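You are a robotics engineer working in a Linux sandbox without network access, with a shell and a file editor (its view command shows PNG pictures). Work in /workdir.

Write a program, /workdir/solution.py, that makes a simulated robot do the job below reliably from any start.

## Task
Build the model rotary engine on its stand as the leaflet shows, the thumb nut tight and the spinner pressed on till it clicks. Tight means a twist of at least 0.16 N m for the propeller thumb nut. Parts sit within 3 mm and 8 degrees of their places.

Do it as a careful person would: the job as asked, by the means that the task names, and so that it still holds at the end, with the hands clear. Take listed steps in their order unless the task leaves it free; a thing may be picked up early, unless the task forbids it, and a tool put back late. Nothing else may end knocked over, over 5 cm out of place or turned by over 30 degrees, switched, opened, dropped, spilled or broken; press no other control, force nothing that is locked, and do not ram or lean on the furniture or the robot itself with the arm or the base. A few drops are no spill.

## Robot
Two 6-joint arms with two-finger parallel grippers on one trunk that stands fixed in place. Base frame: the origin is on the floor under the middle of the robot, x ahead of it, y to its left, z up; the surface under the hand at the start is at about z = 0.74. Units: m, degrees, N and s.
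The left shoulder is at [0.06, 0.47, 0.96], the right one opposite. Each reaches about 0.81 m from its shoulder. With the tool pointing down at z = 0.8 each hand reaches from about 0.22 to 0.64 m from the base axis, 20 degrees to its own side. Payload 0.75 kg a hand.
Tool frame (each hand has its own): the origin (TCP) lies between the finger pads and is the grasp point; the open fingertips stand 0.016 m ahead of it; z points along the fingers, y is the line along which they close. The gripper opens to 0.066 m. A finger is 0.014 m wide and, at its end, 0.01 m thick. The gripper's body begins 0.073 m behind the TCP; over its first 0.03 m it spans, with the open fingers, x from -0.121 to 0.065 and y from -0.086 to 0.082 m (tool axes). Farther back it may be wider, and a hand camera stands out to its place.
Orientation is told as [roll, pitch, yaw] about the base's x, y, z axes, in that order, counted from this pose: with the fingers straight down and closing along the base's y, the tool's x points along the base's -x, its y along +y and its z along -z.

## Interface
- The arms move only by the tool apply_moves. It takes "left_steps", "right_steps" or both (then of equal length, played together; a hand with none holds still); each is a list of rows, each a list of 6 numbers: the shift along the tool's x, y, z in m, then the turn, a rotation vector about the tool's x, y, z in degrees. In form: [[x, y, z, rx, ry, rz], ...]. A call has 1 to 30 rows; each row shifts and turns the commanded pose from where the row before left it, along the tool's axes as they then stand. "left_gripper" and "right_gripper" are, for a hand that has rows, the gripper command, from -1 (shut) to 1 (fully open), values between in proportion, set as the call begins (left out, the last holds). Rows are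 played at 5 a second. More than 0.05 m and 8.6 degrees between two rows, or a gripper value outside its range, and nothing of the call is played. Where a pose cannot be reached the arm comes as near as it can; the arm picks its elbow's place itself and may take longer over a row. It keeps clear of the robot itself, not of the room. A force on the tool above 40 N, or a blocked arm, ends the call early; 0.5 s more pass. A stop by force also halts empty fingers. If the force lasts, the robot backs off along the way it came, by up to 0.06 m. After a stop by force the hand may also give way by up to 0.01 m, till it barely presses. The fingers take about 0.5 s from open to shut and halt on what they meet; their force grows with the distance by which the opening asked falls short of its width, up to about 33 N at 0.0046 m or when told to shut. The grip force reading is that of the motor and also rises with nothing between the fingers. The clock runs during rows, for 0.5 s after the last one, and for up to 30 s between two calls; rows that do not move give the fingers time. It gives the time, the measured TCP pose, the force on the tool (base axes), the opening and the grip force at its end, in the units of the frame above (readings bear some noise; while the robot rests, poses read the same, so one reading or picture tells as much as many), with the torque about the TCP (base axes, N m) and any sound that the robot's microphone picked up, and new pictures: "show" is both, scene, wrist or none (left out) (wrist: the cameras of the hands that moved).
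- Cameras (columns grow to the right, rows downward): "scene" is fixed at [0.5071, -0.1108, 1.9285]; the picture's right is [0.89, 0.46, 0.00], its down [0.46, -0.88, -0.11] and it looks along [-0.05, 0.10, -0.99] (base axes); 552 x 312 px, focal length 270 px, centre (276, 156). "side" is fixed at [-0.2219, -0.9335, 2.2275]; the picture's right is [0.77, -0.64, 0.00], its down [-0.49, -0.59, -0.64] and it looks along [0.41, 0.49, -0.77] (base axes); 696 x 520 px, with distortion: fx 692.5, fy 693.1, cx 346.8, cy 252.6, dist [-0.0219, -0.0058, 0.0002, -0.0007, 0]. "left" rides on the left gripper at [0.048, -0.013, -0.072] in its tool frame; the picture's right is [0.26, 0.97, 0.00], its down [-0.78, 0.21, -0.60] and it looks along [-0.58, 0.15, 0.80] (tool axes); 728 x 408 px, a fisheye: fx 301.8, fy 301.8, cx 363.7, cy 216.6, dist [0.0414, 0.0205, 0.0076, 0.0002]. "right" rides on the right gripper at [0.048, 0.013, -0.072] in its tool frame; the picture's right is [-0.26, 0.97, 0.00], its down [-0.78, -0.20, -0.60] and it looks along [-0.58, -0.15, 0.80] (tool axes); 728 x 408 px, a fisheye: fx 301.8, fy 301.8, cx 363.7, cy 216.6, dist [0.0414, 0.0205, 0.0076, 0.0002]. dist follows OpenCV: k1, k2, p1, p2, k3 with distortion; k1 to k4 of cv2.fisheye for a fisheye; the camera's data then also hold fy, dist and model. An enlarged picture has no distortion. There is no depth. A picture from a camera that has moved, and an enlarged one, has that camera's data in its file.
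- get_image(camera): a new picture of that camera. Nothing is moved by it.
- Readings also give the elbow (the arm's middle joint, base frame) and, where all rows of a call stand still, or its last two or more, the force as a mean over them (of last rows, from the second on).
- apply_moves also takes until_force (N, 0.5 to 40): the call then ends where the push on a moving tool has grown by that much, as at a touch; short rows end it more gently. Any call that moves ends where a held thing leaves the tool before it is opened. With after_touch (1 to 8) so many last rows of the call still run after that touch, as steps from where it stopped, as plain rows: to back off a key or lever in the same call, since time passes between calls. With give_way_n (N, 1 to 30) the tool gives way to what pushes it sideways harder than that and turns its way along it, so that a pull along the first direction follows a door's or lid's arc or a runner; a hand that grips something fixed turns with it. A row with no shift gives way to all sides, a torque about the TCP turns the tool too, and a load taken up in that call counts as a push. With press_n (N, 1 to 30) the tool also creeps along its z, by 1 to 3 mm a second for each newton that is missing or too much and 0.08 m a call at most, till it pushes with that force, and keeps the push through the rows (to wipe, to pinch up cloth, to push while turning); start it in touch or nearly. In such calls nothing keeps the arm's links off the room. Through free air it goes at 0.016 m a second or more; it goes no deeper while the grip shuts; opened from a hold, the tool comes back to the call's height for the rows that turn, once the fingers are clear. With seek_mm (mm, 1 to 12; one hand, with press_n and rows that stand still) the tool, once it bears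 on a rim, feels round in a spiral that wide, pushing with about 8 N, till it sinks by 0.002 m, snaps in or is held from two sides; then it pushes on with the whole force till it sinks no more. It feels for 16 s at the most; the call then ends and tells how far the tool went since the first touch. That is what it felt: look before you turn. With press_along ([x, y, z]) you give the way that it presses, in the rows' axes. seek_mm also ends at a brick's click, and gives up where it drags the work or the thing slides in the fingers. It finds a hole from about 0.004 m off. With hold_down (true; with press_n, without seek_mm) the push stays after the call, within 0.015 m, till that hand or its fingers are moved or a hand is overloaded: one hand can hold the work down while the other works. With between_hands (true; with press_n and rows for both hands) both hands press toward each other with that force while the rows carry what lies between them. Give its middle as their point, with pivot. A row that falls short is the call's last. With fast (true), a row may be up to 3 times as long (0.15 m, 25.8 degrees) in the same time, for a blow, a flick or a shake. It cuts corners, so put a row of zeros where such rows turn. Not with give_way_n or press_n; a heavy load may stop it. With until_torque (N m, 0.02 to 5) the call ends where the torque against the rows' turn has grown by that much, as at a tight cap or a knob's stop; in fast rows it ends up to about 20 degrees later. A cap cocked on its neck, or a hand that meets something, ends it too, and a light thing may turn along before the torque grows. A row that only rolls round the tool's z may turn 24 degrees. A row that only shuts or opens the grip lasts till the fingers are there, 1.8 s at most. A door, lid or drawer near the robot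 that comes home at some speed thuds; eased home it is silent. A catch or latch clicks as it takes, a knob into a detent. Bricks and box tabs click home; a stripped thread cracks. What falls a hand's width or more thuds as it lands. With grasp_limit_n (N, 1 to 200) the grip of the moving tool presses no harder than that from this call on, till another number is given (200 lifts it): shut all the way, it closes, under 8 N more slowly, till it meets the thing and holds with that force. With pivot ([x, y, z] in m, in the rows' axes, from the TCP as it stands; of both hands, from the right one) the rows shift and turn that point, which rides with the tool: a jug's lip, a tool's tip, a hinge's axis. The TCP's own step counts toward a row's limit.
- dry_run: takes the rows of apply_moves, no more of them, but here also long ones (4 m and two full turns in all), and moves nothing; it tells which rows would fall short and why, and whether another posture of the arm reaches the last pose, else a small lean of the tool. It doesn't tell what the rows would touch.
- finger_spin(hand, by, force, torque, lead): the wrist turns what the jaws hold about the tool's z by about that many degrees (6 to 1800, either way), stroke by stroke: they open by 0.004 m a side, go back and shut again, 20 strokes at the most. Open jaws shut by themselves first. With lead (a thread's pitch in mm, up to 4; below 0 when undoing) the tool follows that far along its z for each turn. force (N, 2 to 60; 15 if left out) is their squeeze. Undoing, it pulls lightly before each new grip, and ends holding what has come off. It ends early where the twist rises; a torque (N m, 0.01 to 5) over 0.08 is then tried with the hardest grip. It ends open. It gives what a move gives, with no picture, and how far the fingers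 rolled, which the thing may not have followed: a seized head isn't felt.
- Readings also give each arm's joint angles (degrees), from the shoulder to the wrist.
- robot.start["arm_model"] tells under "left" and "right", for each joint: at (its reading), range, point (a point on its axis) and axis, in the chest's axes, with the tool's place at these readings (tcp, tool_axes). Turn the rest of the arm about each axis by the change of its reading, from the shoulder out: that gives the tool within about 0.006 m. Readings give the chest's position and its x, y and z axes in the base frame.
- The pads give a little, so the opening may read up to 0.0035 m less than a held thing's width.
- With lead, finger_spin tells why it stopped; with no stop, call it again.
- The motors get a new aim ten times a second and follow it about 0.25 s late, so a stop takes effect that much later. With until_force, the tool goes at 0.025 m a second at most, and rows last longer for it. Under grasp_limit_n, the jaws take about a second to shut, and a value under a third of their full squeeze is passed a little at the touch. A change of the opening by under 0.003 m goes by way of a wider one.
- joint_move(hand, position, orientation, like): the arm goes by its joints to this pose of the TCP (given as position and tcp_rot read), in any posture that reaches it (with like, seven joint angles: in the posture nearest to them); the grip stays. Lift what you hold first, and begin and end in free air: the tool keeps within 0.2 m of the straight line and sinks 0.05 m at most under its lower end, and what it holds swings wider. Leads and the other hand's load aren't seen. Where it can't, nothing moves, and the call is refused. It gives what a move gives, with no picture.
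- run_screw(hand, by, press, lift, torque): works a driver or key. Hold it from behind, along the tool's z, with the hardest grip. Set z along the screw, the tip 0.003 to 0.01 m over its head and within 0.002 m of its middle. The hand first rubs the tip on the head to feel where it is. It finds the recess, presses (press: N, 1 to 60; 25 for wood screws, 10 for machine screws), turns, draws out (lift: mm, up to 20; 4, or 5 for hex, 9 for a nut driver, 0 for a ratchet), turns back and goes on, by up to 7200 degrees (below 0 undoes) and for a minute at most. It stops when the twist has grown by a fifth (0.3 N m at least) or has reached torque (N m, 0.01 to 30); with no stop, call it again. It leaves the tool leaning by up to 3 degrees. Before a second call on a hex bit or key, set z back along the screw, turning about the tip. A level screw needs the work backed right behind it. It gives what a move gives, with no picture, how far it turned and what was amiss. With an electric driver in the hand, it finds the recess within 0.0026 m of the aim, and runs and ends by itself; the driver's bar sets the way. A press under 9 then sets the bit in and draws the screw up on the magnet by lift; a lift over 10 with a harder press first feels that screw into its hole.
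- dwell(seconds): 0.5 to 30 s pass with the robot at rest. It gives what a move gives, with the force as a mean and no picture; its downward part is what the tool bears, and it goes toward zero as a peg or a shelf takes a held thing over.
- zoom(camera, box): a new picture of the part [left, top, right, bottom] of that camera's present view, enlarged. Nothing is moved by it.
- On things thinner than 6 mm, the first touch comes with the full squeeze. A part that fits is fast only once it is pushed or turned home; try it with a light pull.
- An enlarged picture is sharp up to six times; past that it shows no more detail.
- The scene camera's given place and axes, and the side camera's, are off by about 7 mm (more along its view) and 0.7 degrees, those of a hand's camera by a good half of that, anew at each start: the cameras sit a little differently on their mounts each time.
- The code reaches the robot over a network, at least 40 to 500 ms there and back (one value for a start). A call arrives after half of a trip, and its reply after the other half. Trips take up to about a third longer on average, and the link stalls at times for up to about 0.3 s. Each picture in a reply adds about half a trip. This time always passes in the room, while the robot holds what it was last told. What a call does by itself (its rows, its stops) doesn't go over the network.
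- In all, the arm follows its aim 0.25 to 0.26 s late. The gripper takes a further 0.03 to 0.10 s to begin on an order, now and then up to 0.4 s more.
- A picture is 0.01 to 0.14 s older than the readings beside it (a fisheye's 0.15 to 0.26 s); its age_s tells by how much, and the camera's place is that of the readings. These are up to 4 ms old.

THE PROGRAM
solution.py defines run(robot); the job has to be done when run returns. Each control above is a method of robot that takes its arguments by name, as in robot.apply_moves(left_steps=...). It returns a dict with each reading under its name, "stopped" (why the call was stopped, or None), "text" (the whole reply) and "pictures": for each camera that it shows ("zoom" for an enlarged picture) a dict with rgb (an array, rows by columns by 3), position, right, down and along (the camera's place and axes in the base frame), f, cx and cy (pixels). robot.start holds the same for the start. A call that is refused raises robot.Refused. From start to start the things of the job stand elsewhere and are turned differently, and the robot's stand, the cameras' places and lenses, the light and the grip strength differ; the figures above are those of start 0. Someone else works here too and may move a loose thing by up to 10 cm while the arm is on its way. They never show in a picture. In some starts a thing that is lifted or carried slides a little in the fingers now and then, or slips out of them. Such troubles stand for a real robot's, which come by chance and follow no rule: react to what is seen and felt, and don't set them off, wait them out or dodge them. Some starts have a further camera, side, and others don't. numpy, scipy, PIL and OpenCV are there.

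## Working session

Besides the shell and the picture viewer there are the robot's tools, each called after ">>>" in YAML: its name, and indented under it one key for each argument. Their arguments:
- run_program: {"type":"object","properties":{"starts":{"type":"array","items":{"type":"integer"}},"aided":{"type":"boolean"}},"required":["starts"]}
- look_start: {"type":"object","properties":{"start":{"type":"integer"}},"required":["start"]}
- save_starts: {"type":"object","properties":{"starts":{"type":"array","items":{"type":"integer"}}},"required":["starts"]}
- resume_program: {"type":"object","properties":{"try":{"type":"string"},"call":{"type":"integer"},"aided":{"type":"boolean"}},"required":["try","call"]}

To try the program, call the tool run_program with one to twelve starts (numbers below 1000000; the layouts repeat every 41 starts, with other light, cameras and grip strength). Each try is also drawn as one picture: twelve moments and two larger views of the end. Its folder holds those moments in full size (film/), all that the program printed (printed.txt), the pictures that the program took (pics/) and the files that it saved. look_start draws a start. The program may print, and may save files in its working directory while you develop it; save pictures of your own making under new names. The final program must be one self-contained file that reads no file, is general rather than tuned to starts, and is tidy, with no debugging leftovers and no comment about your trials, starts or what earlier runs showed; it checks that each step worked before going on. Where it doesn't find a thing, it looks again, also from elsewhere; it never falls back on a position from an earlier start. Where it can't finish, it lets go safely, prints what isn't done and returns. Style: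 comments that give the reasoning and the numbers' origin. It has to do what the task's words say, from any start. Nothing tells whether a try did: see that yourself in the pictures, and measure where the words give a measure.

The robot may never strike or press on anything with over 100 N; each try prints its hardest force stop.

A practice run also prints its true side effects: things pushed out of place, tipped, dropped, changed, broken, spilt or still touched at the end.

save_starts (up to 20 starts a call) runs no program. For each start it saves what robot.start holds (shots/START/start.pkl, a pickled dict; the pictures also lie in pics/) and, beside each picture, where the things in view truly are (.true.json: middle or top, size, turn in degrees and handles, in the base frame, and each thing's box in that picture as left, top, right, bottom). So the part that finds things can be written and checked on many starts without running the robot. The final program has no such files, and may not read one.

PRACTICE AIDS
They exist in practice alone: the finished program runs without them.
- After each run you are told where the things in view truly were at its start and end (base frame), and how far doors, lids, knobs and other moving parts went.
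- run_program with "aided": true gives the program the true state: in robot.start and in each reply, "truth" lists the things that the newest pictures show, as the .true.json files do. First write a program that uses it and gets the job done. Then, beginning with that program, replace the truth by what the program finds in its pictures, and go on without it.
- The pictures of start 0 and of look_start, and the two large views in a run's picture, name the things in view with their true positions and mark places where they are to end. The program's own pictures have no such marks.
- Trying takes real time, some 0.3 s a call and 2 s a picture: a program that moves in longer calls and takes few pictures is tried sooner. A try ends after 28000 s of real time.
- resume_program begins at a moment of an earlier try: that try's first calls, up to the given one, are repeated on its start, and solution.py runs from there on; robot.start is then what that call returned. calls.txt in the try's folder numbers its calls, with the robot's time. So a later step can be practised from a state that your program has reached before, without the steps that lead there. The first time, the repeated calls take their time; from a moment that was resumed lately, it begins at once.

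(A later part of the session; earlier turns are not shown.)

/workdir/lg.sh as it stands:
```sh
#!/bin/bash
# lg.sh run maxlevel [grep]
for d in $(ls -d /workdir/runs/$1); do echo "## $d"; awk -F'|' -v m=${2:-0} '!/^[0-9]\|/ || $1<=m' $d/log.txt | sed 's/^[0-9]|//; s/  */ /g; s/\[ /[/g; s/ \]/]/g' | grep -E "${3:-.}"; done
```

>>> run_program:
  starts: [410,411,412,415,423,427,432,449]
  aided: true

```text
start 410: the program ran to its end; ended at 2045 s after 1273 calls; force stops 1, the hardest at 44 N; side effects: none; picture: runs/030_start410/film.png
truly, at the start (base frame, m): mounting ring middle [0.612, 0.283, 0.755], turned -115.0 degrees; intake pipe ring middle [0.572, 0.431, 0.757], turned 117.0 degrees; crankcase middle [0.469, -0.242, 0.759], turned -31.0 degrees; finned cylinder middle [0.501, 0.292, 0.763], turned -153.0 degrees; finned cylinder middle [0.421, 0.149, 0.763], turned -177.0 degrees; finned cylinder middle [0.321, 0.322, 0.763], turned 128.0 degrees; finned cylinder middle [0.534, 0.226, 0.763], turned 93.0 degrees; finned cylinder middle [0.598, 0.108, 0.763], turned 78.0 degrees; finned cylinder middle [0.598, 0.032, 0.763], turned -89.0 degrees; finned cylinder middle [0.403, 0.419, 0.763], turned -7.0 degrees; finned cylinder middle [0.303, 0.194, 0.763], turned 7.0 degrees; finned cylinder middle [0.504, 0.158, 0.763], turned -66.0 degrees; crankcase cover middle [0.466, -0.094, 0.754], turned 168.0 degrees; push rod ring middle [0.65, -0.318, 0.756], turned 156.0 degrees; propeller boss middle [0.411, -0.42, 0.75], turned -43.0 degrees; wooden propeller middle [0.342, 0.025, 0.765], turned -90.0 degrees
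truly, at the end (base frame, m): mounting ring middle [0.505, 0.026, 0.781], turned -114.0 degrees; intake pipe ring middle [0.503, 0.026, 0.795], turned 151.0 degrees; crankcase middle [0.505, 0.026, 0.813], turned -92.0 degrees; finned cylinder middle [0.501, 0.292, 0.763], turned -153.0 degrees; finned cylinder middle [0.537, -0.016, 0.818], turned -52.0 degrees; finned cylinder middle [0.551, 0.05, 0.818], turned 28.0 degrees; finned cylinder middle [0.534, 0.226, 0.763], turned 93.0 degrees; finned cylinder middle [0.598, 0.108, 0.763], turned 78.0 degrees; finned cylinder middle [0.598, 0.032, 0.763], turned -89.0 degrees; finned cylinder middle [0.403, 0.42, 0.763], turned -7.0 degrees; finned cylinder middle [0.556, 0.015, 0.818], turned -12.0 degrees; finned cylinder middle [0.505, 0.158, 0.763], turned -66.0 degrees; crankcase cover middle [0.466, -0.094, 0.754], turned 168.0 degrees; push rod ring middle [0.65, -0.318, 0.756], turned 155.0 degrees; propeller boss middle [0.411, -0.42, 0.75], turned -43.0 degrees; wooden propeller middle [0.342, 0.025, 0.765], turned -90.0 degrees
Stopped, because the cylinder is nowhere to be seen. Not done: cylinder 4, cylinder 5, cylinder 6, cylinder 7, cylinder 8, cylinder 9, crankcase cover, push rod ring, propeller boss, propeller, washer, thumb nut, spinner.

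start 411: the program ran to its end; ended at 2597 s after 1555 calls; force stops 0; side effects: none; picture: runs/030_start411/film.png
truly, at the start (base frame, m): mounting ring middle [0.605, 0.138, 0.755], turned 4.0 degrees; intake pipe ring middle [0.576, 0.407, 0.757], turned -101.0 degrees; crankcase middle [0.545, -0.197, 0.759], turned 2.0 degrees; finned cylinder middle [0.437, 0.344, 0.763], turned -3.0 degrees; finned cylinder middle [0.318, 0.232, 0.763], turned -133.0 degrees; finned cylinder middle [0.511, 0.145, 0.763], turned 38.0 degrees; finned cylinder middle [0.366, 0.459, 0.763], turned 98.0 degrees; finned cylinder middle [0.419, 0.131, 0.763], turned 60.0 degrees; finned cylinder middle [0.378, 0.302, 0.763], turned 88.0 degrees; finned cylinder middle [0.404, 0.381, 0.763], turned -4.0 degrees; finned cylinder middle [0.497, 0.277, 0.763], turned 180.0 degrees; finned cylinder middle [0.613, 0.041, 0.763], turned -105.0 degrees; crankcase cover middle [0.446, -0.133, 0.754], turned -32.0 degrees; push rod ring middle [0.647, -0.332, 0.756], turned -95.0 degrees; propeller boss middle [0.482, -0.309, 0.754], turned 44.0 degrees; wooden propeller middle [0.342, 0.025, 0.765], turned -90.0 degrees
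truly, at the end (base frame, m): mounting ring middle [0.504, 0.026, 0.781], turned -116.0 degrees; intake pipe ring middle [0.506, 0.026, 0.795], turned 28.0 degrees; crankcase middle [0.504, 0.025, 0.813], turned 29.0 degrees; finned cylinder middle [0.437, 0.344, 0.763], turned -3.0 degrees; finned cylinder middle [0.537, -0.016, 0.818], turned -51.0 degrees; finned cylinder middle [0.511, 0.146, 0.763], turned 38.0 degrees; finned cylinder middle [0.55, 0.05, 0.818], turned 29.0 degrees; finned cylinder middle [0.556, 0.015, 0.818], turned -11.0 degrees; finned cylinder middle [0.378, 0.302, 0.763], turned 88.0 degrees; finned cylinder middle [0.405, 0.381, 0.763], turned -4.0 degrees; finned cylinder middle [0.497, 0.277, 0.763], turned 180.0 degrees; finned cylinder middle [0.613, 0.041, 0.763], turned -105.0 degrees; crankcase cover middle [0.446, -0.133, 0.754], turned -32.0 degrees; push rod ring middle [0.647, -0.332, 0.756], turned -95.0 degrees; propeller boss middle [0.482, -0.309, 0.754], turned 44.0 degrees; wooden propeller middle [0.342, 0.025, 0.765], turned -90.0 degrees
Stopped, because no hand can take the cylinder as it lies. Not done: cylinder 4, cylinder 5, cylinder 6, cylinder 7, cylinder 8, cylinder 9, crankcase cover, push rod ring, propeller boss, propeller, washer, thumb nut, spinner.

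start 412: the program ran to its end; ended at 5663 s after 4006 calls; force stops 10, the hardest at 48 N; side effects: none; picture: runs/030_start412/film.png
truly, at the start (base frame, m): mounting ring middle [0.563, 0.152, 0.755], turned -23.0 degrees; intake pipe ring middle [0.636, 0.364, 0.757], turned 67.0 degrees; crankcase middle [0.585, -0.149, 0.759], turned -90.0 degrees; finned cylinder middle [0.289, 0.486, 0.749], turned 37.0 degrees; finned cylinder middle [0.297, 0.304, 0.763], turned -64.0 degrees; finned cylinder middle [0.298, -0.087, 0.763], turned -107.0 degrees; finned cylinder middle [0.475, 0.26, 0.763], turned 102.0 degrees; finned cylinder middle [0.393, 0.225, 0.763], turned 11.0 degrees; finned cylinder middle [0.452, 0.187, 0.763], turned 84.0 degrees; finned cylinder middle [0.455, 0.466, 0.76], turned -134.0 degrees; finned cylinder middle [0.493, 0.331, 0.763], turned -10.0 degrees; finned cylinder middle [0.391, 0.406, 0.763], turned -80.0 degrees; crankcase cover middle [0.416, -0.096, 0.754], turned -103.0 degrees; push rod ring middle [0.602, -0.363, 0.756], turned -26.0 degrees; propeller boss middle [0.488, -0.188, 0.754], turned -141.0 degrees; wooden propeller middle [0.388, 0.052, 0.757], turned 96.0 degrees
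truly, at the end (base frame, m): mounting ring middle [0.503, 0.026, 0.781], turned -13.0 degrees; intake pipe ring middle [0.506, 0.026, 0.795], turned 29.0 degrees; crankcase middle [0.504, 0.026, 0.813], turned -92.0 degrees; finned cylinder middle [0.55, 0.05, 0.818], turned 28.0 degrees; finned cylinder middle [0.469, -0.013, 0.818], turned -132.0 degrees; finned cylinder middle [0.555, 0.014, 0.818], turned -12.0 degrees; finned cylinder middle [0.453, 0.018, 0.818], turned -172.0 degrees; finned cylinder middle [0.502, -0.027, 0.818], turned -92.0 degrees; finned cylinder middle [0.536, -0.016, 0.818], turned -52.0 degrees; finned cylinder middle [0.524, 0.074, 0.818], turned 68.0 degrees; finned cylinder middle [0.488, 0.075, 0.818], turned 108.0 degrees; finned cylinder middle [0.46, 0.053, 0.818], turned 148.0 degrees; crankcase cover middle [0.504, 0.026, 0.828], turned -92.0 degrees; push rod ring middle [0.506, 0.026, 0.84], turned 28.0 degrees; propeller boss middle [0.504, 0.025, 0.852], turned -24.0 degrees; wooden propeller middle [0.504, 0.025, 0.864], turned -71.0 degrees
The engine is built.

start 415: the program ran to its end; ended at 5059 s after 2728 calls; force stops 0; side effects: none; picture: runs/030_start415/film.png
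truly, at the start (base frame, m): mounting ring middle [0.599, 0.153, 0.755], turned -55.0 degrees; intake pipe ring middle [0.667, 0.294, 0.757], turned 106.0 degrees; crankcase middle [0.636, -0.156, 0.759], turned -151.0 degrees; finned cylinder middle [0.389, 0.443, 0.749], turned -22.0 degrees; finned cylinder middle [0.397, 0.26, 0.763], turned 37.0 degrees; finned cylinder middle [0.456, -0.133, 0.763], turned 156.0 degrees; finned cylinder middle [0.571, 0.427, 0.754], turned -179.0 degrees; finned cylinder middle [0.367, 0.345, 0.763], turned 60.0 degrees; finned cylinder middle [0.5, 0.398, 0.763], turned 147.0 degrees; finned cylinder middle [0.602, 0.086, 0.763], turned 12.0 degrees; finned cylinder middle [0.453, 0.107, 0.763], turned -14.0 degrees; finned cylinder middle [0.368, 0.109, 0.763], turned 99.0 degrees; crankcase cover middle [0.413, -0.217, 0.754], turned -43.0 degrees; push rod ring middle [0.658, -0.427, 0.756], turned -178.0 degrees; propeller boss middle [0.521, -0.243, 0.754], turned -165.0 degrees; wooden propeller middle [0.376, -0.216, 0.764], turned -89.0 degrees
truly, at the end (base frame, m): mounting ring middle [0.555, -0.023, 0.781], turned -46.0 degrees; intake pipe ring middle [0.558, -0.023, 0.795], turned 32.0 degrees; crankcase middle [0.556, -0.023, 0.813], turned -88.0 degrees; finned cylinder middle [0.389, 0.443, 0.749], turned -22.0 degrees; finned cylinder middle [0.398, 0.26, 0.763], turned 37.0 degrees; finned cylinder middle [0.546, -0.313, 0.763], turned 30.0 degrees; finned cylinder middle [0.571, 0.427, 0.754], turned -179.0 degrees; finned cylinder middle [0.6, 0.004, 0.818], turned 32.0 degrees; finned cylinder middle [0.501, 0.399, 0.763], turned 147.0 degrees; finned cylinder middle [0.603, 0.087, 0.763],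 turned 12.0 degrees; finned cylinder middle [0.454, 0.108, 0.763], turned -14.0 degrees; finned cylinder middle [0.369, 0.11, 0.763], turned 99.0 degrees; crankcase cover middle [0.415, -0.217, 0.754], turned -43.0 degrees; push rod ring middle [0.66, -0.426, 0.756], turned -178.0 degrees; propeller boss middle [0.523, -0.242, 0.754], turned -165.0 degrees; wooden propeller middle [0.374, -0.215, 0.763], turned -88.0 degrees
Stopped, because no grasp brings the cylinder to its place. Not done: cylinder 2, cylinder 3, cylinder 4, cylinder 5, cylinder 6, cylinder 7, cylinder 8, cylinder 9, crankcase cover, push rod ring, propeller boss, propeller, washer, thumb nut, spinner.

start 423: the program ran to its end; ended at 5074 s after 3356 calls; force stops 0; side effects: none; picture: runs/030_start423/film.png
truly, at the start (base frame, m): mounting ring middle [0.65, 0.135, 0.755], turned -103.0 degrees; intake pipe ring middle [0.695, 0.361, 0.757], turned -177.0 degrees; crankcase middle [0.633, -0.231, 0.759], turned 30.0 degrees; finned cylinder middle [0.528, 0.344, 0.763], turned -81.0 degrees; finned cylinder middle [0.398, 0.316, 0.763], turned 167.0 degrees; finned cylinder middle [0.497, 0.414, 0.763], turned -37.0 degrees; finned cylinder middle [0.59, 0.487, 0.75], turned -29.0 degrees; finned cylinder middle [0.447, 0.156, 0.763], turned 68.0 degrees; finned cylinder middle [0.417, 0.247, 0.763], turned 134.0 degrees; finned cylinder middle [0.565, 0.185, 0.763], turned -59.0 degrees; finned cylinder middle [0.345, 0.4, 0.763], turned -97.0 degrees; finned cylinder middle [0.394, 0.488, 0.753], turned 98.0 degrees; crankcase cover middle [0.6, -0.097, 0.754], turned 17.0 degrees; push rod ring middle [0.631, -0.382, 0.756], turned 98.0 degrees;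 propeller boss middle [0.506, -0.208, 0.754], turned 96.0 degrees; wooden propeller middle [0.424, -0.036, 0.756], turned 79.0 degrees
truly, at the end (base frame, m): mounting ring middle [0.556, 0.025, 0.781], turned -174.0 degrees; intake pipe ring middle [0.554, 0.027, 0.795], turned 148.0 degrees; finned cylinder middle [0.537, 0.074, 0.818], turned 111.0 degrees; finned cylinder middle [0.573, 0.075, 0.818], turned 71.0 degrees; finned cylinder middle [0.504, 0.016, 0.818], turned -169.0 degrees; finned cylinder middle [0.51, 0.051, 0.818], turned 151.0 degrees; finned cylinder middle [0.59, -0.014, 0.818], turned -49.0 degrees; finned cylinder middle [0.556, -0.027, 0.818], turned -89.0 degrees; finned cylinder middle [0.523, -0.015, 0.818], turned -129.0 degrees; finned cylinder middle [0.607, 0.017, 0.818], turned -9.0 degrees; finned cylinder middle [0.6, 0.052, 0.818], turned 31.0 degrees; crankcase cover middle [0.555, 0.025, 0.828], turned 30.0 degrees; push rod ring middle [0.554, 0.026, 0.84], turned 150.0 degrees; propeller boss middle [0.556, 0.025, 0.852], turned -157.0 degrees; wooden propeller middle [0.556, 0.026, 0.864], turned 42.0 degrees; hub washer middle [0.556, 0.026, 0.873], turned 82.0 degrees
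The engine is built.

start 427: the program ran to its end; ended at 5520 s after 3792 calls; force stops 4, the hardest at 44 N; side effects: none; picture: runs/030_start427/film.png
truly, at the start (base frame, m): mounting ring middle [0.585, 0.16, 0.755], turned 89.0 degrees; intake pipe ring middle [0.698, 0.276, 0.757], turned -2.0 degrees; crankcase middle [0.459, -0.463, 0.757], turned 54.0 degrees; finned cylinder middle [0.443, 0.112, 0.763], turned -159.0 degrees; finned cylinder middle [0.543, 0.228, 0.763], turned -34.0 degrees; finned cylinder middle [0.442, -0.108, 0.763], turned 72.0 degrees; finned cylinder middle [0.356, 0.09, 0.763], turned -162.0 degrees; finned cylinder middle [0.515, 0.111, 0.763], turned -53.0 degrees; finned cylinder middle [0.419, 0.362, 0.763], turned 91.0 degrees; finned cylinder middle [0.569, 0.329, 0.763], turned -93.0 degrees; finned cylinder middle [0.478, 0.401, 0.763], turned 98.0 degrees; finned cylinder middle [0.414, 0.285, 0.763], turned -148.0 degrees; crankcase cover middle [0.608, -0.158, 0.754], turned 147.0 degrees; push rod ring middle [0.656, -0.369, 0.756], turned -147.0 degrees; propeller boss middle [0.499, -0.179, 0.754], turned 13.0 degrees; wooden propeller middle [0.369, -0.092, 0.756], turned -81.0 degrees
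truly, at the end (base frame, m): mounting ring middle [0.556, -0.025, 0.781], turned 128.0 degrees; intake pipe ring middle [0.555, -0.027, 0.795], turned -89.0 degrees; crankcase middle [0.555, -0.026, 0.813], turned 31.0 degrees; finned cylinder middle [0.557, -0.077, 0.818], turned -89.0 degrees; finned cylinder middle [0.504, -0.036, 0.818], turned -169.0 degrees; finned cylinder middle [0.607, -0.033, 0.818], turned -9.0 degrees; finned cylinder middle [0.59, -0.064, 0.818], turned -49.0 degrees; finned cylinder middle [0.523, -0.066, 0.818], turned -129.0 degrees; finned cylinder middle [0.6, 0.002, 0.818], turned 31.0 degrees; finned cylinder middle [0.51, 0.0, 0.818], turned 151.0 degrees; finned cylinder middle [0.536, 0.023, 0.818], turned 111.0 degrees; finned cylinder middle [0.572, 0.024, 0.818], turned 71.0 degrees; crankcase cover middle [0.66, -0.065, 0.754], turned 90.0 degrees; push rod ring middle [0.657, -0.369, 0.756], turned -147.0 degrees; propeller boss middle [0.499, -0.179, 0.754], turned 13.0 degrees; wooden propeller middle [0.37, -0.092, 0.756], turned -81.0 degrees
Stopped, because no hand can take the crankcase cover as it lies. Not done: crankcase cover, push rod ring, propeller boss, propeller, washer, thumb nut, spinner.

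start 432: the program ran to its end; ended at 4046 s after 2452 calls; force stops 1, the hardest at 43 N; side effects: none; picture: runs/030_start432/film.png
truly, at the start (base frame, m): mounting ring middle [0.572, 0.105, 0.755], turned 171.0 degrees; intake pipe ring middle [0.697, 0.334, 0.757], turned -26.0 degrees; crankcase middle [0.635, -0.199, 0.759], turned -90.0 degrees; finned cylinder middle [0.545, 0.398, 0.763], turned -7.0 degrees; finned cylinder middle [0.367, 0.398, 0.763], turned 105.0 degrees; finned cylinder middle [0.376, 0.299, 0.763], turned -176.0 degrees; finned cylinder middle [0.443, 0.416, 0.76], turned -105.0 degrees; finned cylinder middle [0.566, 0.179, 0.763], turned -26.0 degrees; finned cylinder middle [0.51, 0.232, 0.763], turned -6.0 degrees; finned cylinder middle [0.497, 0.333, 0.763], turned 104.0 degrees; finned cylinder middle [0.672, 0.133, 0.763], turned 79.0 degrees; finned cylinder middle [0.344, 0.087, 0.763], turned -94.0 degrees; crankcase cover middle [0.535, -0.204, 0.754], turned -90.0 degrees; push rod ring middle [0.683, -0.352, 0.756], turned 80.0 degrees; propeller boss middle [0.452, -0.147, 0.754], turned -16.0 degrees; wooden propeller middle [0.417, -0.025, 0.76], turned -99.0 degrees
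truly, at the end (base frame, m): mounting ring middle [0.555, -0.022, 0.781], turned 103.0 degrees; intake pipe ring middle [0.555, -0.024, 0.795], turned -87.0 degrees; crankcase middle [0.555, -0.021, 0.813], turned -88.0 degrees; finned cylinder middle [0.545, 0.397, 0.763], turned -7.0 degrees; finned cylinder middle [0.599, 0.006, 0.818], turned 32.0 degrees; finned cylinder middle [0.571, 0.028, 0.818], turned 72.0 degrees; finned cylinder middle [0.443, 0.419, 0.759], turned -103.0 degrees; finned cylinder middle [0.589, -0.061, 0.818], turned -48.0 degrees; finned cylinder middle [0.556, -0.074, 0.818], turned -88.0 degrees; finned cylinder middle [0.497, 0.333, 0.763], turned 104.0 degrees; finned cylinder middle [0.673, 0.133, 0.763], turned 79.0 degrees; finned cylinder middle [0.606, -0.029, 0.818], turned -8.0 degrees; crankcase cover middle [0.535, -0.204, 0.754], turned -90.0 degrees; push rod ring middle [0.683, -0.352, 0.756], turned 80.0 degrees; propeller boss middle [0.452, -0.147, 0.754], turned -16.0 degrees; wooden propeller middle [0.428, -0.032, 0.756], turned -97.0 degrees
Stopped, because no hand can take the cylinder as it lies. Not done: cylinder 6, cylinder 7, cylinder 8, cylinder 9, crankcase cover, push rod ring, propeller boss, propeller, washer, thumb nut, spinner.

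start 449: the program ran to its end; ended at 4071 s after 2864 calls; force stops 0; side effects: none; picture: runs/030_start449/film.png
truly, at the start (base frame, m): mounting ring middle [0.378, 0.022, 0.755], turned -101.0 degrees; intake pipe ring middle [0.64, 0.357, 0.757], turned 98.0 degrees; crankcase middle [0.584, -0.097, 0.759], turned -178.0 degrees; finned cylinder middle [0.318, 0.415, 0.763], turned 88.0 degrees; finned cylinder middle [0.325, 0.322, 0.763], turned -90.0 degrees; finned cylinder middle [0.447, 0.151, 0.763], turned 45.0 degrees; finned cylinder middle [0.38, 0.414, 0.763], turned -90.0 degrees; finned cylinder middle [0.38, 0.322, 0.763], turned -90.0 degrees; finned cylinder middle [0.329, 0.215, 0.763], turned 175.0 degrees; finned cylinder middle [0.584, 0.23, 0.763], turned -78.0 degrees; finned cylinder middle [0.514, 0.483, 0.75], turned -174.0 degrees; finned cylinder middle [0.414, 0.253, 0.763], turned 50.0 degrees; crankcase cover middle [0.433, -0.116, 0.754], turned 111.0 degrees; push rod ring middle [0.575, -0.363, 0.756], turned -5.0 degrees; propeller boss middle [0.364, -0.401, 0.754], turned -115.0 degrees; wooden propeller middle [0.417, -0.217, 0.764], turned -89.0 degrees
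truly, at the end (base frame, m): mounting ring middle [0.503, 0.025, 0.781], turned -150.0 degrees; intake pipe ring middle [0.506, 0.026, 0.795], turned 30.0 degrees; crankcase middle [0.505, 0.025, 0.813], turned 151.0 degrees; finned cylinder middle [0.548, 0.052, 0.818], turned 31.0 degrees; finned cylinder middle [0.471, -0.015, 0.818], turned -129.0 degrees; finned cylinder middle [0.555, 0.017, 0.818], turned -9.0 degrees; finned cylinder middle [0.453, 0.015, 0.818], turned -169.0 degrees; finned cylinder middle [0.458, 0.05, 0.818], turned 151.0 degrees; finned cylinder middle [0.538, -0.014, 0.818], turned -49.0 degrees; finned cylinder middle [0.521, 0.075, 0.818], turned 71.0 degrees; finned cylinder middle [0.485, 0.074, 0.818], turned 111.0 degrees; finned cylinder middle [0.505, -0.027, 0.818], turned -89.0 degrees; crankcase cover middle [0.503, 0.025, 0.828], turned 29.0 degrees; push rod ring middle [0.502, 0.026, 0.84], turned 149.0 degrees; propeller boss middle [0.504, 0.025, 0.852], turned 26.0 degrees; wooden propeller middle [0.504, 0.025, 0.864], turned 80.0 degrees
Stopped, because the spinner has been moved. Not done: spinner.
```

```bash
cd /workdir; ./lg.sh '030*' 0 'TROUBLE|heard|STEP (cylinder 1|crankcase cover|thumb)|^##' | sed 's/stopped in row/r/; s/the force on the tool passed its limit/F/' | cut -c1-110 | awk -F'|' '{k=$0; sub(/^[0-9]+\|[0-9]+ /,"",k); if(k==p){n++} else {if(n>0)printf(" x%d",n+1); printf("\n%s",$0); n=0}; p=k}'
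```

```text
## /workdir/runs/030_start410
280|412 STEP cylinder 1
1109|1722 TROUBLE no hand can take the cylinder as it lies x5
1271|2036 TROUBLE the cylinder is nowhere to be seen
## /workdir/runs/030_start411
188|317 TROUBLE the intake pipe ring and the stand do not show together
409|604 STEP cylinder 1
434|646 TROUBLE the fingers do not get down beside the cylinder
466|703 TROUBLE the cylinder has been moved
502|765 TROUBLE the fingers do not get down beside the cylinder
1424|2334 TROUBLE no hand can take the cylinder as it lies x6
## /workdir/runs/030_start412
277|388 STEP cylinder 1
298|427 TROUBLE the left arm was stopped: r 1 (left hand): F at 41 N (the readings are from after the stop); t
325|465 TROUBLE there is no free way for the left hand
623|916 TROUBLE no grasp brings the cylinder to its place x2
1183|1759 TROUBLE the fingers do not get down beside the cylinder
2802|4031 TROUBLE the cylinder has shifted too far in the fingers
3170|4478 STEP crankcase cover
3208|4559 TROUBLE the propeller slipped out of the fingers
3597|5068 STEP thumb nut
3992|5640 !! ['heard: snap'] 
## /workdir/runs/030_start415
69|171 TROUBLE the mounting ring slipped out of the fingers
330|603 STEP cylinder 1
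835|1543 TROUBLE no grasp brings the cylinder to its place x6
## /workdir/runs/030_start423
353|467 STEP cylinder 1
903|1400 TROUBLE no grasp brings the cylinder to its place x2
2170|3409 TROUBLE the cylinder has shifted too far in the fingers
2491|3891 STEP crankcase cover
2863|4383 STEP thumb nut
3341|5050 !! ['heard: snap'] 
## /workdir/runs/030_start427
261|372 STEP cylinder 1
584|897 TROUBLE no grasp brings the cylinder to its place x2
1504|2325 TROUBLE the fingers do not get down beside the cylinder
2141|3232 TROUBLE the cylinder does not find its way in
3013|4430 TROUBLE no grasp brings the cylinder to its place x2
3414|5009 TROUBLE the cylinder slipped out of the fingers
3619|5284 STEP crankcase cover
3647|5321 TROUBLE the crankcase cover slipped out of the fingers x2
3715|5406 TROUBLE no hand can take the crankcase cover as it lies x4
## /workdir/runs/030_start432
444|636 STEP cylinder 1
739|1258 TROUBLE no grasp brings the cylinder to its place x3
2327|3824 TROUBLE no hand can take the cylinder as it lies x6
## /workdir/runs/030_start449
320|442 STEP cylinder 1
1769|2562 STEP crankcase cover
2196|3134 TROUBLE the washer is nowhere to be seen
2321|3294 STEP thumb nut
2705|3869 TROUBLE the spinner has been moved
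```

View /workdir/runs/030_start423/film.png

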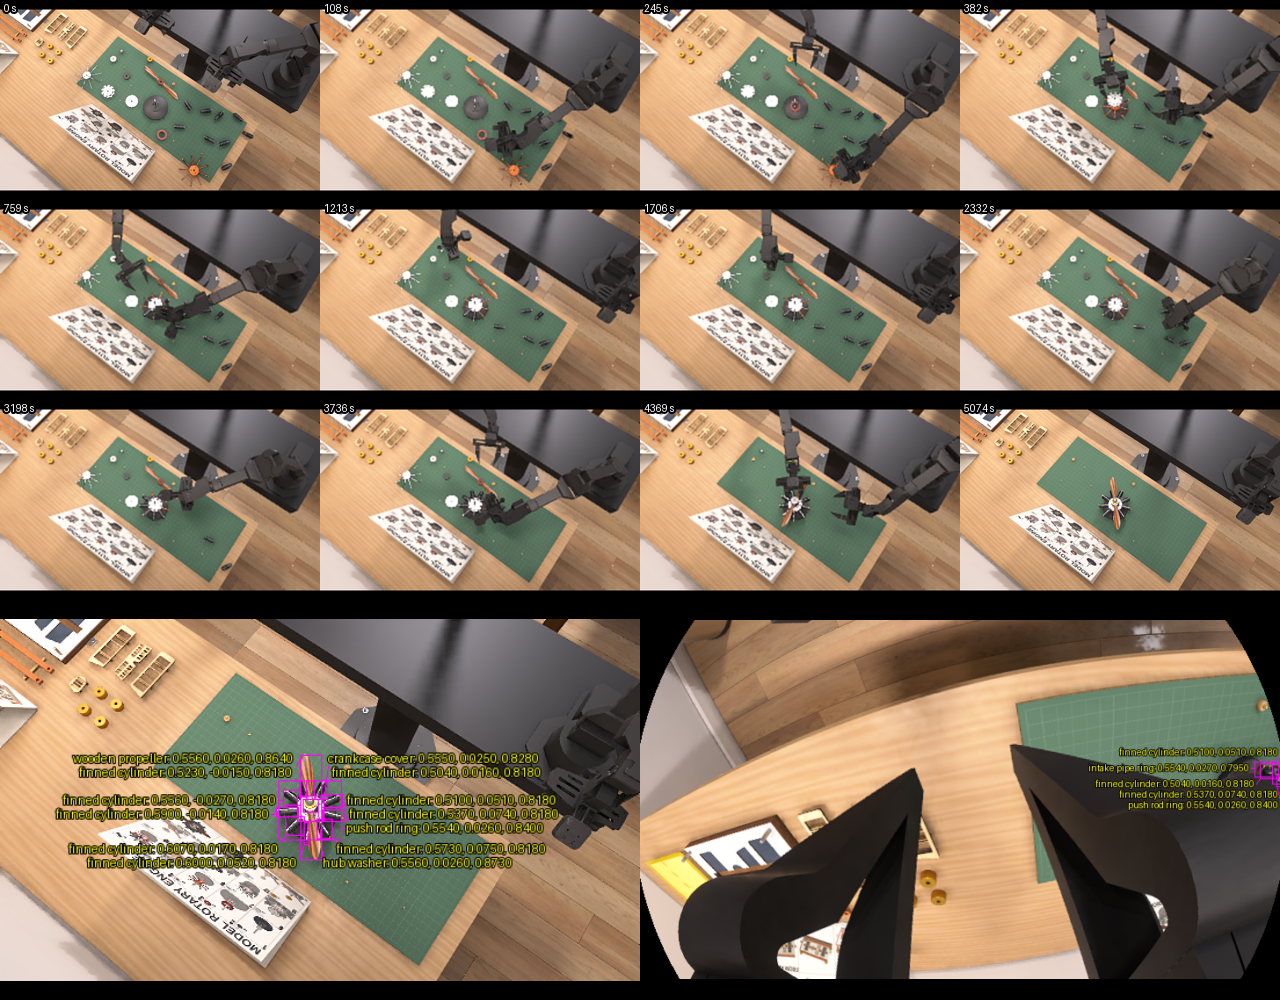

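```bash
cd /workdir; for d in runs/030*; do echo $d $(grep checkpoint $d/log.txt | tail -1 | cut -d'|' -f2-) pics $(ls $d/pics | grep -c png) end $(stat -c %y $d/log.txt | cut -c12-19) first $(stat -c %y $d/im000.jpg | cut -c12-19); done; grep checkpoint runs/030_start449/log.txt | cut -d' ' -f4-7 | tr '\n' ';'; echo; for f in $(ls -tr runs/030_start449/ck_*); do echo -n "$(stat -c %y $f | cut -c12-16) "; done; echo; ./lg.sh '030*start415' 0 | awk -F'|' '$1>330 && $1<900' | grep -vE "entry|down|placed|checkp" | cut -c1-170 | head -40
```

```text
runs/030_start410 1097|1697 == checkpoint cylinder_3 1097 cpu 542 rss 423 pics 294 end 19:58:36 first 18:59:48
runs/030_start411 1413|2307 == checkpoint cylinder_3 1413 cpu 691 rss 425 pics 348 end 20:14:10 first 19:00:28
runs/030_start412 4004|5650 == checkpoint spinner 4004 cpu 1595 rss 427 pics 842 end 21:48:54 first 19:00:20
runs/030_start415 468|842 == checkpoint cylinder_1 468 cpu 163 rss 430 pics 555 end 21:02:46 first 19:00:25
runs/030_start423 3354|5062 == checkpoint spinner 3354 cpu 1432 rss 425 pics 724 end 21:36:50 first 19:00:21
runs/030_start427 3619|5284 == checkpoint cylinder_9 3619 cpu 1746 rss 427 pics 827 end 21:33:05 first 18:59:34
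runs/030_start432 2315|3801 == checkpoint cylinder_5 2315 cpu 1116 rss 430 pics 524 end 20:51:53 first 18:59:58
runs/030_start449 2689|3845 == checkpoint thumb_nut 2689 cpu 929 rss 427 pics 631 end 21:09:06 first 18:59:59
survey 42 cpu 65;mounting_ring 106 cpu 84;intake_pipe_ring 216 cpu 119;crankcase 320 cpu 134;cylinder_1 518 cpu 224;cylinder_2 694 cpu 299;cylinder_3 808 cpu 352;cylinder_4 924 cpu 404;cylinder_5 1049 cpu 449;cylinder_6 1135 cpu 471;cylinder_7 1223 cpu 497;cylinder_8 1556 cpu 665;cylinder_9 1769 cpu 720;crankcase_cover 1891 cpu 765;push_rod_ring 1964 cpu 789;propeller_boss 2064 cpu 812;propeller 2166 cpu 838;washer 2321 cpu 884;thumb_nut 2689 cpu 929;
19:00 19:02 19:05 19:08 19:15 19:24 19:31 19:37 19:43 19:47 19:51 20:08 20:19 20:25 20:28 20:33 20:39 20:44 21:04 
340|625 inspect cylinder [363.79 326.48 10.09] z [0. 0. 1.] merit 0.81
362|671 grip [0.39 0.72 0.7 0.29 -0.33 0.12] [0.72 0.72 0.72 0.72] opening 19.4 lean 1 [30.1 -0.05 -3.94]
386|711 inspect cylinder [380.65 330.08 10.71] z [0.61 -0.35 0.71] merit 0.75
404|739 grip [0.15 -0.02 0.12 -0.17 0.27 0.24] [0.67 0.67 0.67 0.65] opening 19.2 lean -45 [29.98 -3.75 -3.8]
468|842 STEP cylinder 2
478|861 inspect cylinder [490.2 -138.46 10.31] z [-0. 0. 1.] merit 0.80
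498|915 grip [-0. 0.11 0.57 -0.34 0.02 0.35] [0.76 0.76 0.76 0.76] opening 19.6 lean -0 [30.77 -0.08 -2.67]
528|973 inspect cylinder [448.22 -131.49 10.58] z [-0. 0.01 1.] merit 0.71
547|1011 grip [-0.12 -0.2 0.11 0.19 0.01 0.15] [0.76 0.76 0.76 0.76] opening 19.5 lean -0 [29.29 -0.08 -3.78]
571|1051 inspect cylinder [447.58 -132.82 10.93] z [-0. 0.01 1.] merit 0.72
596|1096 grip [-0.1 -0.11 -0.07 0.19 -0.07 0.17] [0.78 0.78 0.78 0.77] opening 19.8 lean -1 [30.29 -0.17 -3.79]
621|1138 inspect cylinder [448.35 -132.15 10.45] z [-0. 0.01 1.] merit 0.71
639|1173 grip [-0.14 -0.19 0.24 0.26 0.11 0.11] [0.77 0.77 0.77 0.77] opening 19.3 lean 0 [29.17 -0.07 -4.87]
662|1214 inspect cylinder [448.55 -132.16 10.15] z [-0. 0. 1.] merit 0.72
683|1259 grip [0.63 1.28 0.38 0.53 0.27 -0.01] [0.42 0.79 0.77 0.43] opening 19.5 lean 0 [30.22 -0.11 -3.93]
705|1297 inspect cylinder [447.58 -132.98 10.23] z [0. 0.01 1.] merit 0.72
733|1345 grip [0.54 1.16 0.55 -1.12 -2.99 0.12] [0.48 0.78 0.77 0.78] opening 19.4 lean 2 [31.14 0.05 -4.55]
757|1386 inspect cylinder [447.5 -132.95 10.5] z [-0. 0.01 1.] merit 0.72
778|1428 grip [-0.08 -0.05 0.16 0.04 -0.02 0.07] [0.76 0.76 0.76 0.76] opening 19.6 lean 0 [29.35 -0.08 -3.93]
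801|1468 inspect cylinder [447.96 -132.66 10.47] z [-0. 0.01 1.] merit 0.72
821|1513 grip [-0.23 -0.2 0.29 0.27 0.15 0.12] [0.78 0.78 0.78 0.78] opening 19.2 lean -0 [30.02 -0.18 -3.61]
835|1543 TROUBLE no grasp brings the cylinder to its place
867|1593 inspect cylinder [447.51 -131.46 10.51] z [0. 0.01 1.] merit 0.71
892|1646 grip [-0.18 -0.08 0.37 -0.18 0.13 -0.01] [0.74 0.74 0.74 0.74] opening 19.8 lean 0 [29.09 -0.1 -3.75]
```

```bash
cd /workdir; ./lg.sh '030*start415' 2 'choose|put down|slots|STEP' | awk -F'|' '$1>=330 && $1<600' | cut -c1-170 | head -30;  ./lg.sh '030*start410' 2 'choose|put down|slots|STEP|inspect|TROUB' | awk -F'|' '$1>=1097 && $1<1160' | cut -c1-170 | grep -v pic| head -12; ./lg.sh '030*start410' 0 slots
```

```text
330|603 STEP cylinder 1
330|603 choose cylinder left cost 0.8 lean 0 z [-0.5 0. -0.87] tip [27. 0. -5.] at [543. -7. 66.] roll -0 1
330|603 choose cylinder right cost 0.7 lean 0 z [-0.38 0. -0.92] tip [28. 0. -5.] at [541. -24. 66.] roll 0 1
330|603 choose cylinder right cost 0.2 lean 0 z [-0.26 0. -0.97] tip [29. 0. -5.] at [549. -39. 66.] roll 0 1
330|603 choose cylinder right cost 1.1 lean 0 z [-0.5 0. -0.87] tip [27. 0. -5.] at [565. -44. 66.] roll 0 1
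330|603 choose cylinder right cost 5.1 lean 45 z [-0.5 0.61 -0.61] tip [37. 3. -3.] at [581. -39. 66.] roll 0 65
330|603 choose cylinder right cost 2.5 lean 45 z [-0.26 0.68 -0.68] tip [29. 4. -4.] at [581. -39. 66.] roll 0 1
330|603 choose cylinder right cost 2.4 lean 45 z [0.26 0.68 -0.68] tip [31. 4. -4.] at [590. -24. 66.] roll 0 1
330|603 choose cylinder left cost 4.8 lean -45 z [-0.61 -0.56 -0.56] tip [37. -3. -3.] at [574. 4. 66.] roll -0 34
330|603 choose cylinder left cost 3.0 lean -45 z [-0.13 -0.7 -0.7] tip [29. -4. -4.] at [574. 4. 66.] roll -0 1
330|603 choose cylinder left cost 0.8 lean 0 z [-0.5 0. -0.87] tip [27. 0. -5.] at [556. 4. 66.] roll -0 1
330|603 choose cylinder left cost 2.2 lean -45 z [0.13 -0.7 -0.7] tip [31. -4. -4.] at [587. -7. 66.] roll -0 1
330|603 choose cylinder left cost 3.0 lean -45 z [-0.13 -0.7 -0.7] tip [29. -4. -4.] at [574. 4. 66.] roll -0 1
330|603 choose cylinder right cost 2.4 lean 45 z [0.26 0.68 -0.68] tip [31. 4. -4.] at [590. -24. 66.] roll 0 1
330|603 choose cylinder left cost 4.8 lean -45 z [-0.61 -0.56 -0.56] tip [37. -3. -3.] at [574. 4. 66.] roll -0 34
330|603 choose cylinder left cost 2.2 lean -45 z [0.13 -0.7 -0.7] tip [31. -4. -4.] at [587. -7. 66.] roll -0 1
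330|603 choose cylinder right cost 2.5 lean 45 z [-0.26 0.68 -0.68] tip [29. 4. -4.] at [581. -39. 66.] roll 0 1
330|603 choose cylinder right cost 5.1 lean 45 z [-0.5 0.61 -0.61] tip [37. 3. -3.] at [581. -39. 66.] roll 0 65
330|603 slots [(6, 30, np.float64(2.2)), (5, -10, np.float64(2.4)), (4, -50, np.float64(2.5)), (7, 70, np.float64(3.0)), (3, -90, np.float64(1.1)), (2, -130, np.float64(0
330|603 choose cylinder left cost 2.2 lean -45 z [0.13 -0.7 -0.7] tip [31. -4. -4.] at [587. -7. 66.] roll -0 1
340|625 choose cylinder left cost 2.2 lean -45 z [0.13 -0.7 -0.7] tip [31. -4. -4.] at [587. -7. 66.] roll -0 1
340|625 choose cylinder left cost 6.6 lean 0 z [0. 0. -1.] tip [30. 0. -3.] at [381. 331. 11.] roll 32 600
362|671 choose cylinder left cost 6.2 lean 1 z [-0.01 0.01 -1.] tip [30. -0. -4.] at [381. 331. 12.] roll 32 70
374|692 put down [-0.91 0.56 3.23 -5.86 -10.7 0.09]
386|711 choose cylinder left cost 0.2 lean -45 z [0.13 -0.7 -0.7] tip [31. -4. -4.] at [587. -7. 66.] roll -0 2
404|739 choose cylinder left cost 0.2 lean -45 z [0.14 -0.7 -0.7] tip [30. -4. -4.] at [587. -7. 66.] roll -0 1
468|842 STEP cylinder 2
468|842 choose cylinder right cost 2.4 lean 45 z [0.26 0.68 -0.68] tip [31. 4. -4.] at [590. -24. 66.] roll 0 1
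478|861 choose cylinder right cost 2.4 lean 45 z [0.26 0.68 -0.68] tip [31. 4. -4.] at [590. -24. 66.] roll 0 1
478|861 choose cylinder right cost 6.9 lean 0 z [0. 0. -1.] tip [30. 0. -3.] at [441. -129. 11.] roll -32 346
1097|1697 STEP cylinder 4
1097|1697 choose cylinder right cost 0.5 lean 0 z [-0.38 0. -0.92] tip [28. 0. -5.] at [505. -5. 66.] roll 0 1
1109|1722 inspect cylinder [599.19 31.83 12.34] z [-0.61 0.31 -0.73] merit 0.31
1109|1722 choose cylinder right cost 0.5 lean 0 z [-0.38 0. -0.92] tip [28. 0. -5.] at [505. -5. 66.] roll 0 1
1109|1722 choose cylinder left cost 3.4 lean 45 z [0.26 0.68 -0.68] tip [31. 4. -4.] at [505. -5. 66.] roll 0 15
1109|1722 TROUBLE no hand can take the cylinder as it lies
1124|1752 choose cylinder right cost 1.0 lean 0 z [-0.38 0. -0.92] tip [28. 0. -5.] at [505. -5. 66.] roll 0 1
1137|1774 inspect cylinder [539.48 -8.2 28.02] z [-0.45 0.89 -0.04] merit 0.40
1137|1774 choose cylinder right cost 1.0 lean 0 z [-0.38 0. -0.92] tip [28. 0. -5.] at [505. -5. 66.] roll 0 1
1137|1774 choose cylinder left cost 4.1 lean 45 z [0.26 0.68 -0.68] tip [31. 4. -4.] at [505. -5. 66.] roll 0 16
1137|1774 TROUBLE no hand can take the cylinder as it lies
1152|1807 choose cylinder right cost 0.9 lean 0 z [-0.38 0. -0.92] tip [28. 0. -5.] at [505. -5. 66.] roll 0 1
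## /workdir/runs/030_start410
280|412 slots [(0, 30, np.float64(2.4)), (8, -10, np.float64(2.3)), (7, -50, np.float64(2.9)), (6, -90, np.float64(0.6)), (5, -130, np.float64(0.2)), (4, -170, np.float64(0.7)), (3, 150, np.float64(0.0)), (2, 110, np.float64(0.0)), (1, 70, np.float64(1.6))]
```

```bash
cd /workdir; ./lg.sh '030*start415' 2 'choose|put down' | awk -F'|' '$1>=478 && $1<575' | cut -c1-150; sed -n '/^class View/,/^def /p' src/b_grid.py; ./lg.sh '030*start427' 1 | awk -F'|' '$1>=3620 && $1<3720' | grep -vE "bearings|model" | cut -c1-170; ./lg.sh '030*start449' 2 'before|inspect' | tail -9 | cut -c1-120
```

```text
478|861 choose cylinder right cost 2.4 lean 45 z [0.26 0.68 -0.68] tip [31. 4. -4.] at [590. -24. 66.] roll 0 1
478|861 choose cylinder right cost 6.9 lean 0 z [0. 0. -1.] tip [30. 0. -3.] at [441. -129. 11.] roll -32 346
498|915 choose cylinder right cost 6.0 lean -0 z [0.01 -0. -1.] tip [31. -0. -3.] at [441. -129. 11.] roll -32 2
513|946 put down [1.25 0.6 1. 8.51 10.03 -0.17]
528|973 choose cylinder right cost 2.4 lean 45 z [0.26 0.68 -0.68] tip [31. 4. -4.] at [590. -24. 66.] roll 0 1
528|973 choose cylinder right cost 6.9 lean 0 z [0. 0. -1.] tip [30. 0. -3.] at [441. -129. 11.] roll -32 200
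547|1011 choose cylinder right cost 6.2 lean -0 z [-0.01 -0. -1.] tip [29. -0. -4.] at [441. -129. 12.] roll -32 24
559|1034 put down [0.28 0.06 2.53 6.78 10.98 0.3]
571|1051 choose cylinder right cost 2.4 lean 45 z [0.26 0.68 -0.68] tip [31. 4. -4.] at [590. -24. 66.] roll 0 1
571|1051 choose cylinder right cost 6.9 lean 0 z [0. 0. -1.] tip [30. 0. -3.] at [441. -129. 11.] roll -32 203
class View:
    """An enlarged picture: a pinhole camera without distortion."""

    def __init__(self, picture):
        self.rgb = picture['rgb']
        self.f, self.centre = picture['f'], np.array([picture['cx'], picture['cy']]) - 0.5
        self.size = np.array(self.rgb.shape[1::-1])
        self.read = camera_pose(picture)
        self.doubt = np.zeros((6, 6))       # how unsure its place is, where that matters
        self.blind = None                   # pixels that are not to be looked at
        self._lines, self._slopes = None, {}

    def project(self, points):
        return points[..., :2] / np.maximum(points[..., 2:], 1e-3) * self.f + self.centre

    def rays(self, pixels):
        pixels = np.asarray(pixels, float)
        return np.concatenate([(pixels - self.centre) / self.f, np.ones_like(pixels[..., :1])], -1)

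    def inside(self, pixels, margin=0):
        within = np.all((pixels >= margin) & (pixels <= self.size - 1 - margin), -1)
        if self.blind is not None:
            column, row = np.moveaxis(np.clip(pixels, 0, self.size - 1).astype(int), -1, 0)
            within &= ~self.blind[row, column]
        return within

    def without(self, shape, T):
        """A copy that is blind to a shape and to a millimetre round it, so that its edges can't pass for another's."""
        T, mask = inv(self.pose) @ T, np.zeros(self.rgb.shape[:2], np.uint8)
        for *_, corners in shape.solids:
            pixels = np.clip(self.project(apply(T, corners)), -9000, 9000).astype(np.int32)
            cv2.fillConvexPoly(mask, cv2.convexHull(pixels), 1)
        other = copy.copy(self)
        other.blind = cv2.distanceTransform(1 - mask, cv2.DIST_L2, 3) < 2 + 0.8 * MM * self.f / norm(T[:3, 3])
        other._slopes = {}
        return other

    def slopes(self, level):
        """Each colour's slope along columns and rows, and the brightness, in the picture halved so many times."""
        if level not in self._slopes:
            small = cv2.resize(self.rgb.astype(np.float32), None, fx=0.5 ** level, fy=0.5 ** level,
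                               interpolation=cv2.INTER_AREA)
            small = cv2.GaussianBlur(small, (0, 0), 0.7 if level else 1.0)
            self._slopes[level] = [cv2.Sobel(small, -1, i, 1 - i, scale=1 / 8) for i in (1, 0)] + [small.mean(2) + 40]
            if self.blind is not None:
                for slope in self._slopes[level][:2]:
                    slope[cv2.resize(self.blind.astype(np.uint8), small.shape[1::-1], interpolation=cv2.INTER_NEAREST) > 0] = 0
        return self._slopes[level]

    def grid_lines(self, distance):
        """Points on the mat's pale lines, each as its ray and the normal of the plane through the line."""
        if self._lines is None:
            # Work at a scale where a line (under 1 mm wide) is about two pixels wide.
            shrink = min(1.0, 2400 * distance / self.f)
            small = cv2.resize(self.rgb, None, fx=shrink, fy=shrink, interpolation=cv2.INTER_AREA)
            light = np.log(cv2.GaussianBlur(small.astype(np.float32).mean(2), (0, 0), 1.3) + 8)
            gx, gy = (cv2.Sobel(light, -1, i, 1 - i, scale=1 / 8) for i in (1, 0))
            xx, xy, yy = (cv2.Sobel(light, -1, i, 2 - i, scale=1 / 4) for i in (2, 1, 0))
            bend = (xx + yy) / 2 - np.hypot((xx - yy) / 2, xy)
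            across = np.arctan2(2 * xy, xx - yy) / 2 + np.pi / 2
            nx, ny = np.cos(across), np.sin(across)
            offset = -(gx * nx + gy * ny) / np.minimum(bend, -1e-6)
            mat = cv2.erode(is_mat(cv2.blur(small, (3, 3))).astype(np.uint8), np.ones((7, 7), np.uint8)) > 0
            ridge = mat & (bend < -0.004) & (np.abs(offset) < 0.55) & (np.abs(xx + yy - bend) < -0.3 * bend)
            _, label, stats, _ = cv2.connectedComponentsWithStats(ridge.astype(np.uint8))
            v, u = np.nonzero(ridge & (stats[label, cv2.CC_STAT_AREA] >= 7))
            keep = slice(None, None, max(1, len(u) // 2500))
            v, u = v[keep], u[keep]
            normal = np.c_[nx[v, u], ny[v, u]]
            rays = self.rays((np.c_[u, v] + offset[v, u, None] * normal + 0.5) / shrink - 0.5)
            along = np.c_[-normal[:, 1], normal[:, 0], np.zeros(len(u))]
            self._lines = rays, unit(np.cross(rays, along)), self.f * shrink
        return self._lines


def is_mat(rgb):
3630|5302 inspect crankcase cover [617.48 -151.88 0.01] z [0. -0. 1.] merit 0.92
3630|5302 choose crankcase cover right cost 1.5 z [0.54 0.2 -0.82] tip [-6. -2. 4.] at [565. -20. 78.] roll -0 7
3635|5309 before [0.01 0.09 -0.22 0. 0.01 0.06] share 0.86
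3646|5319 at grasp [-1.17 -0.21 0.55 0.59 -2.42 0.14]
3647|5321 shut 0.3 25.8 [-1.05 1.28 0.83 0.47 -2.36 0.44]
3647|5321 TROUBLE the crankcase cover slipped out of the fingers
3673|5351 inspect crankcase cover [650.41 -118.76 -0.09] z [0. -0. 1.] merit 0.93
3673|5351 choose crankcase cover right cost 4.3 z [0.6 -0.22 -0.77] tip [-6. 2. 5.] at [566. -20. 78.] roll -0 9
3679|5363 before [0.03 -0.14 -0.17 0.01 0. 0.04] share 0.87
3688|5371 at grasp [-0.2 -1.71 1.92 -0.16 0.62 -0.82]
3689|5373 shut 0.1 25.7 [0.02 0.2 1.61 -0.19 0.56 -0.47]
3689|5373 TROUBLE the crankcase cover slipped out of the fingers
3715|5406 inspect crankcase cover [670.55 -58.46 -0.2] z [0. -0. 1.] merit 0.93
3715|5406 TROUBLE no hand can take the crankcase cover as it lies
2824|4013 pic 529 inspect
2824|4013 inspect spinner [621.38 -182.51 -0.6] z [-0. 0. 1.] merit 0.42
2829|4020 before [-1.67 -0.8 -0.28 0.19 -0.08 0.] share 0.21
2829|4020 pic 531 before
2857|4053 pic 538 inspect
2857|4053 pic 539 inspect
2857|4053 inspect spinner [620.84 -182.66 -0.22] z [-0. 0. 1.] merit 0.39
2862|4059 before [0.11 -1.47 -0.01 0.12 0.03 0.] share 0.14
2862|4059 pic 541 before
```

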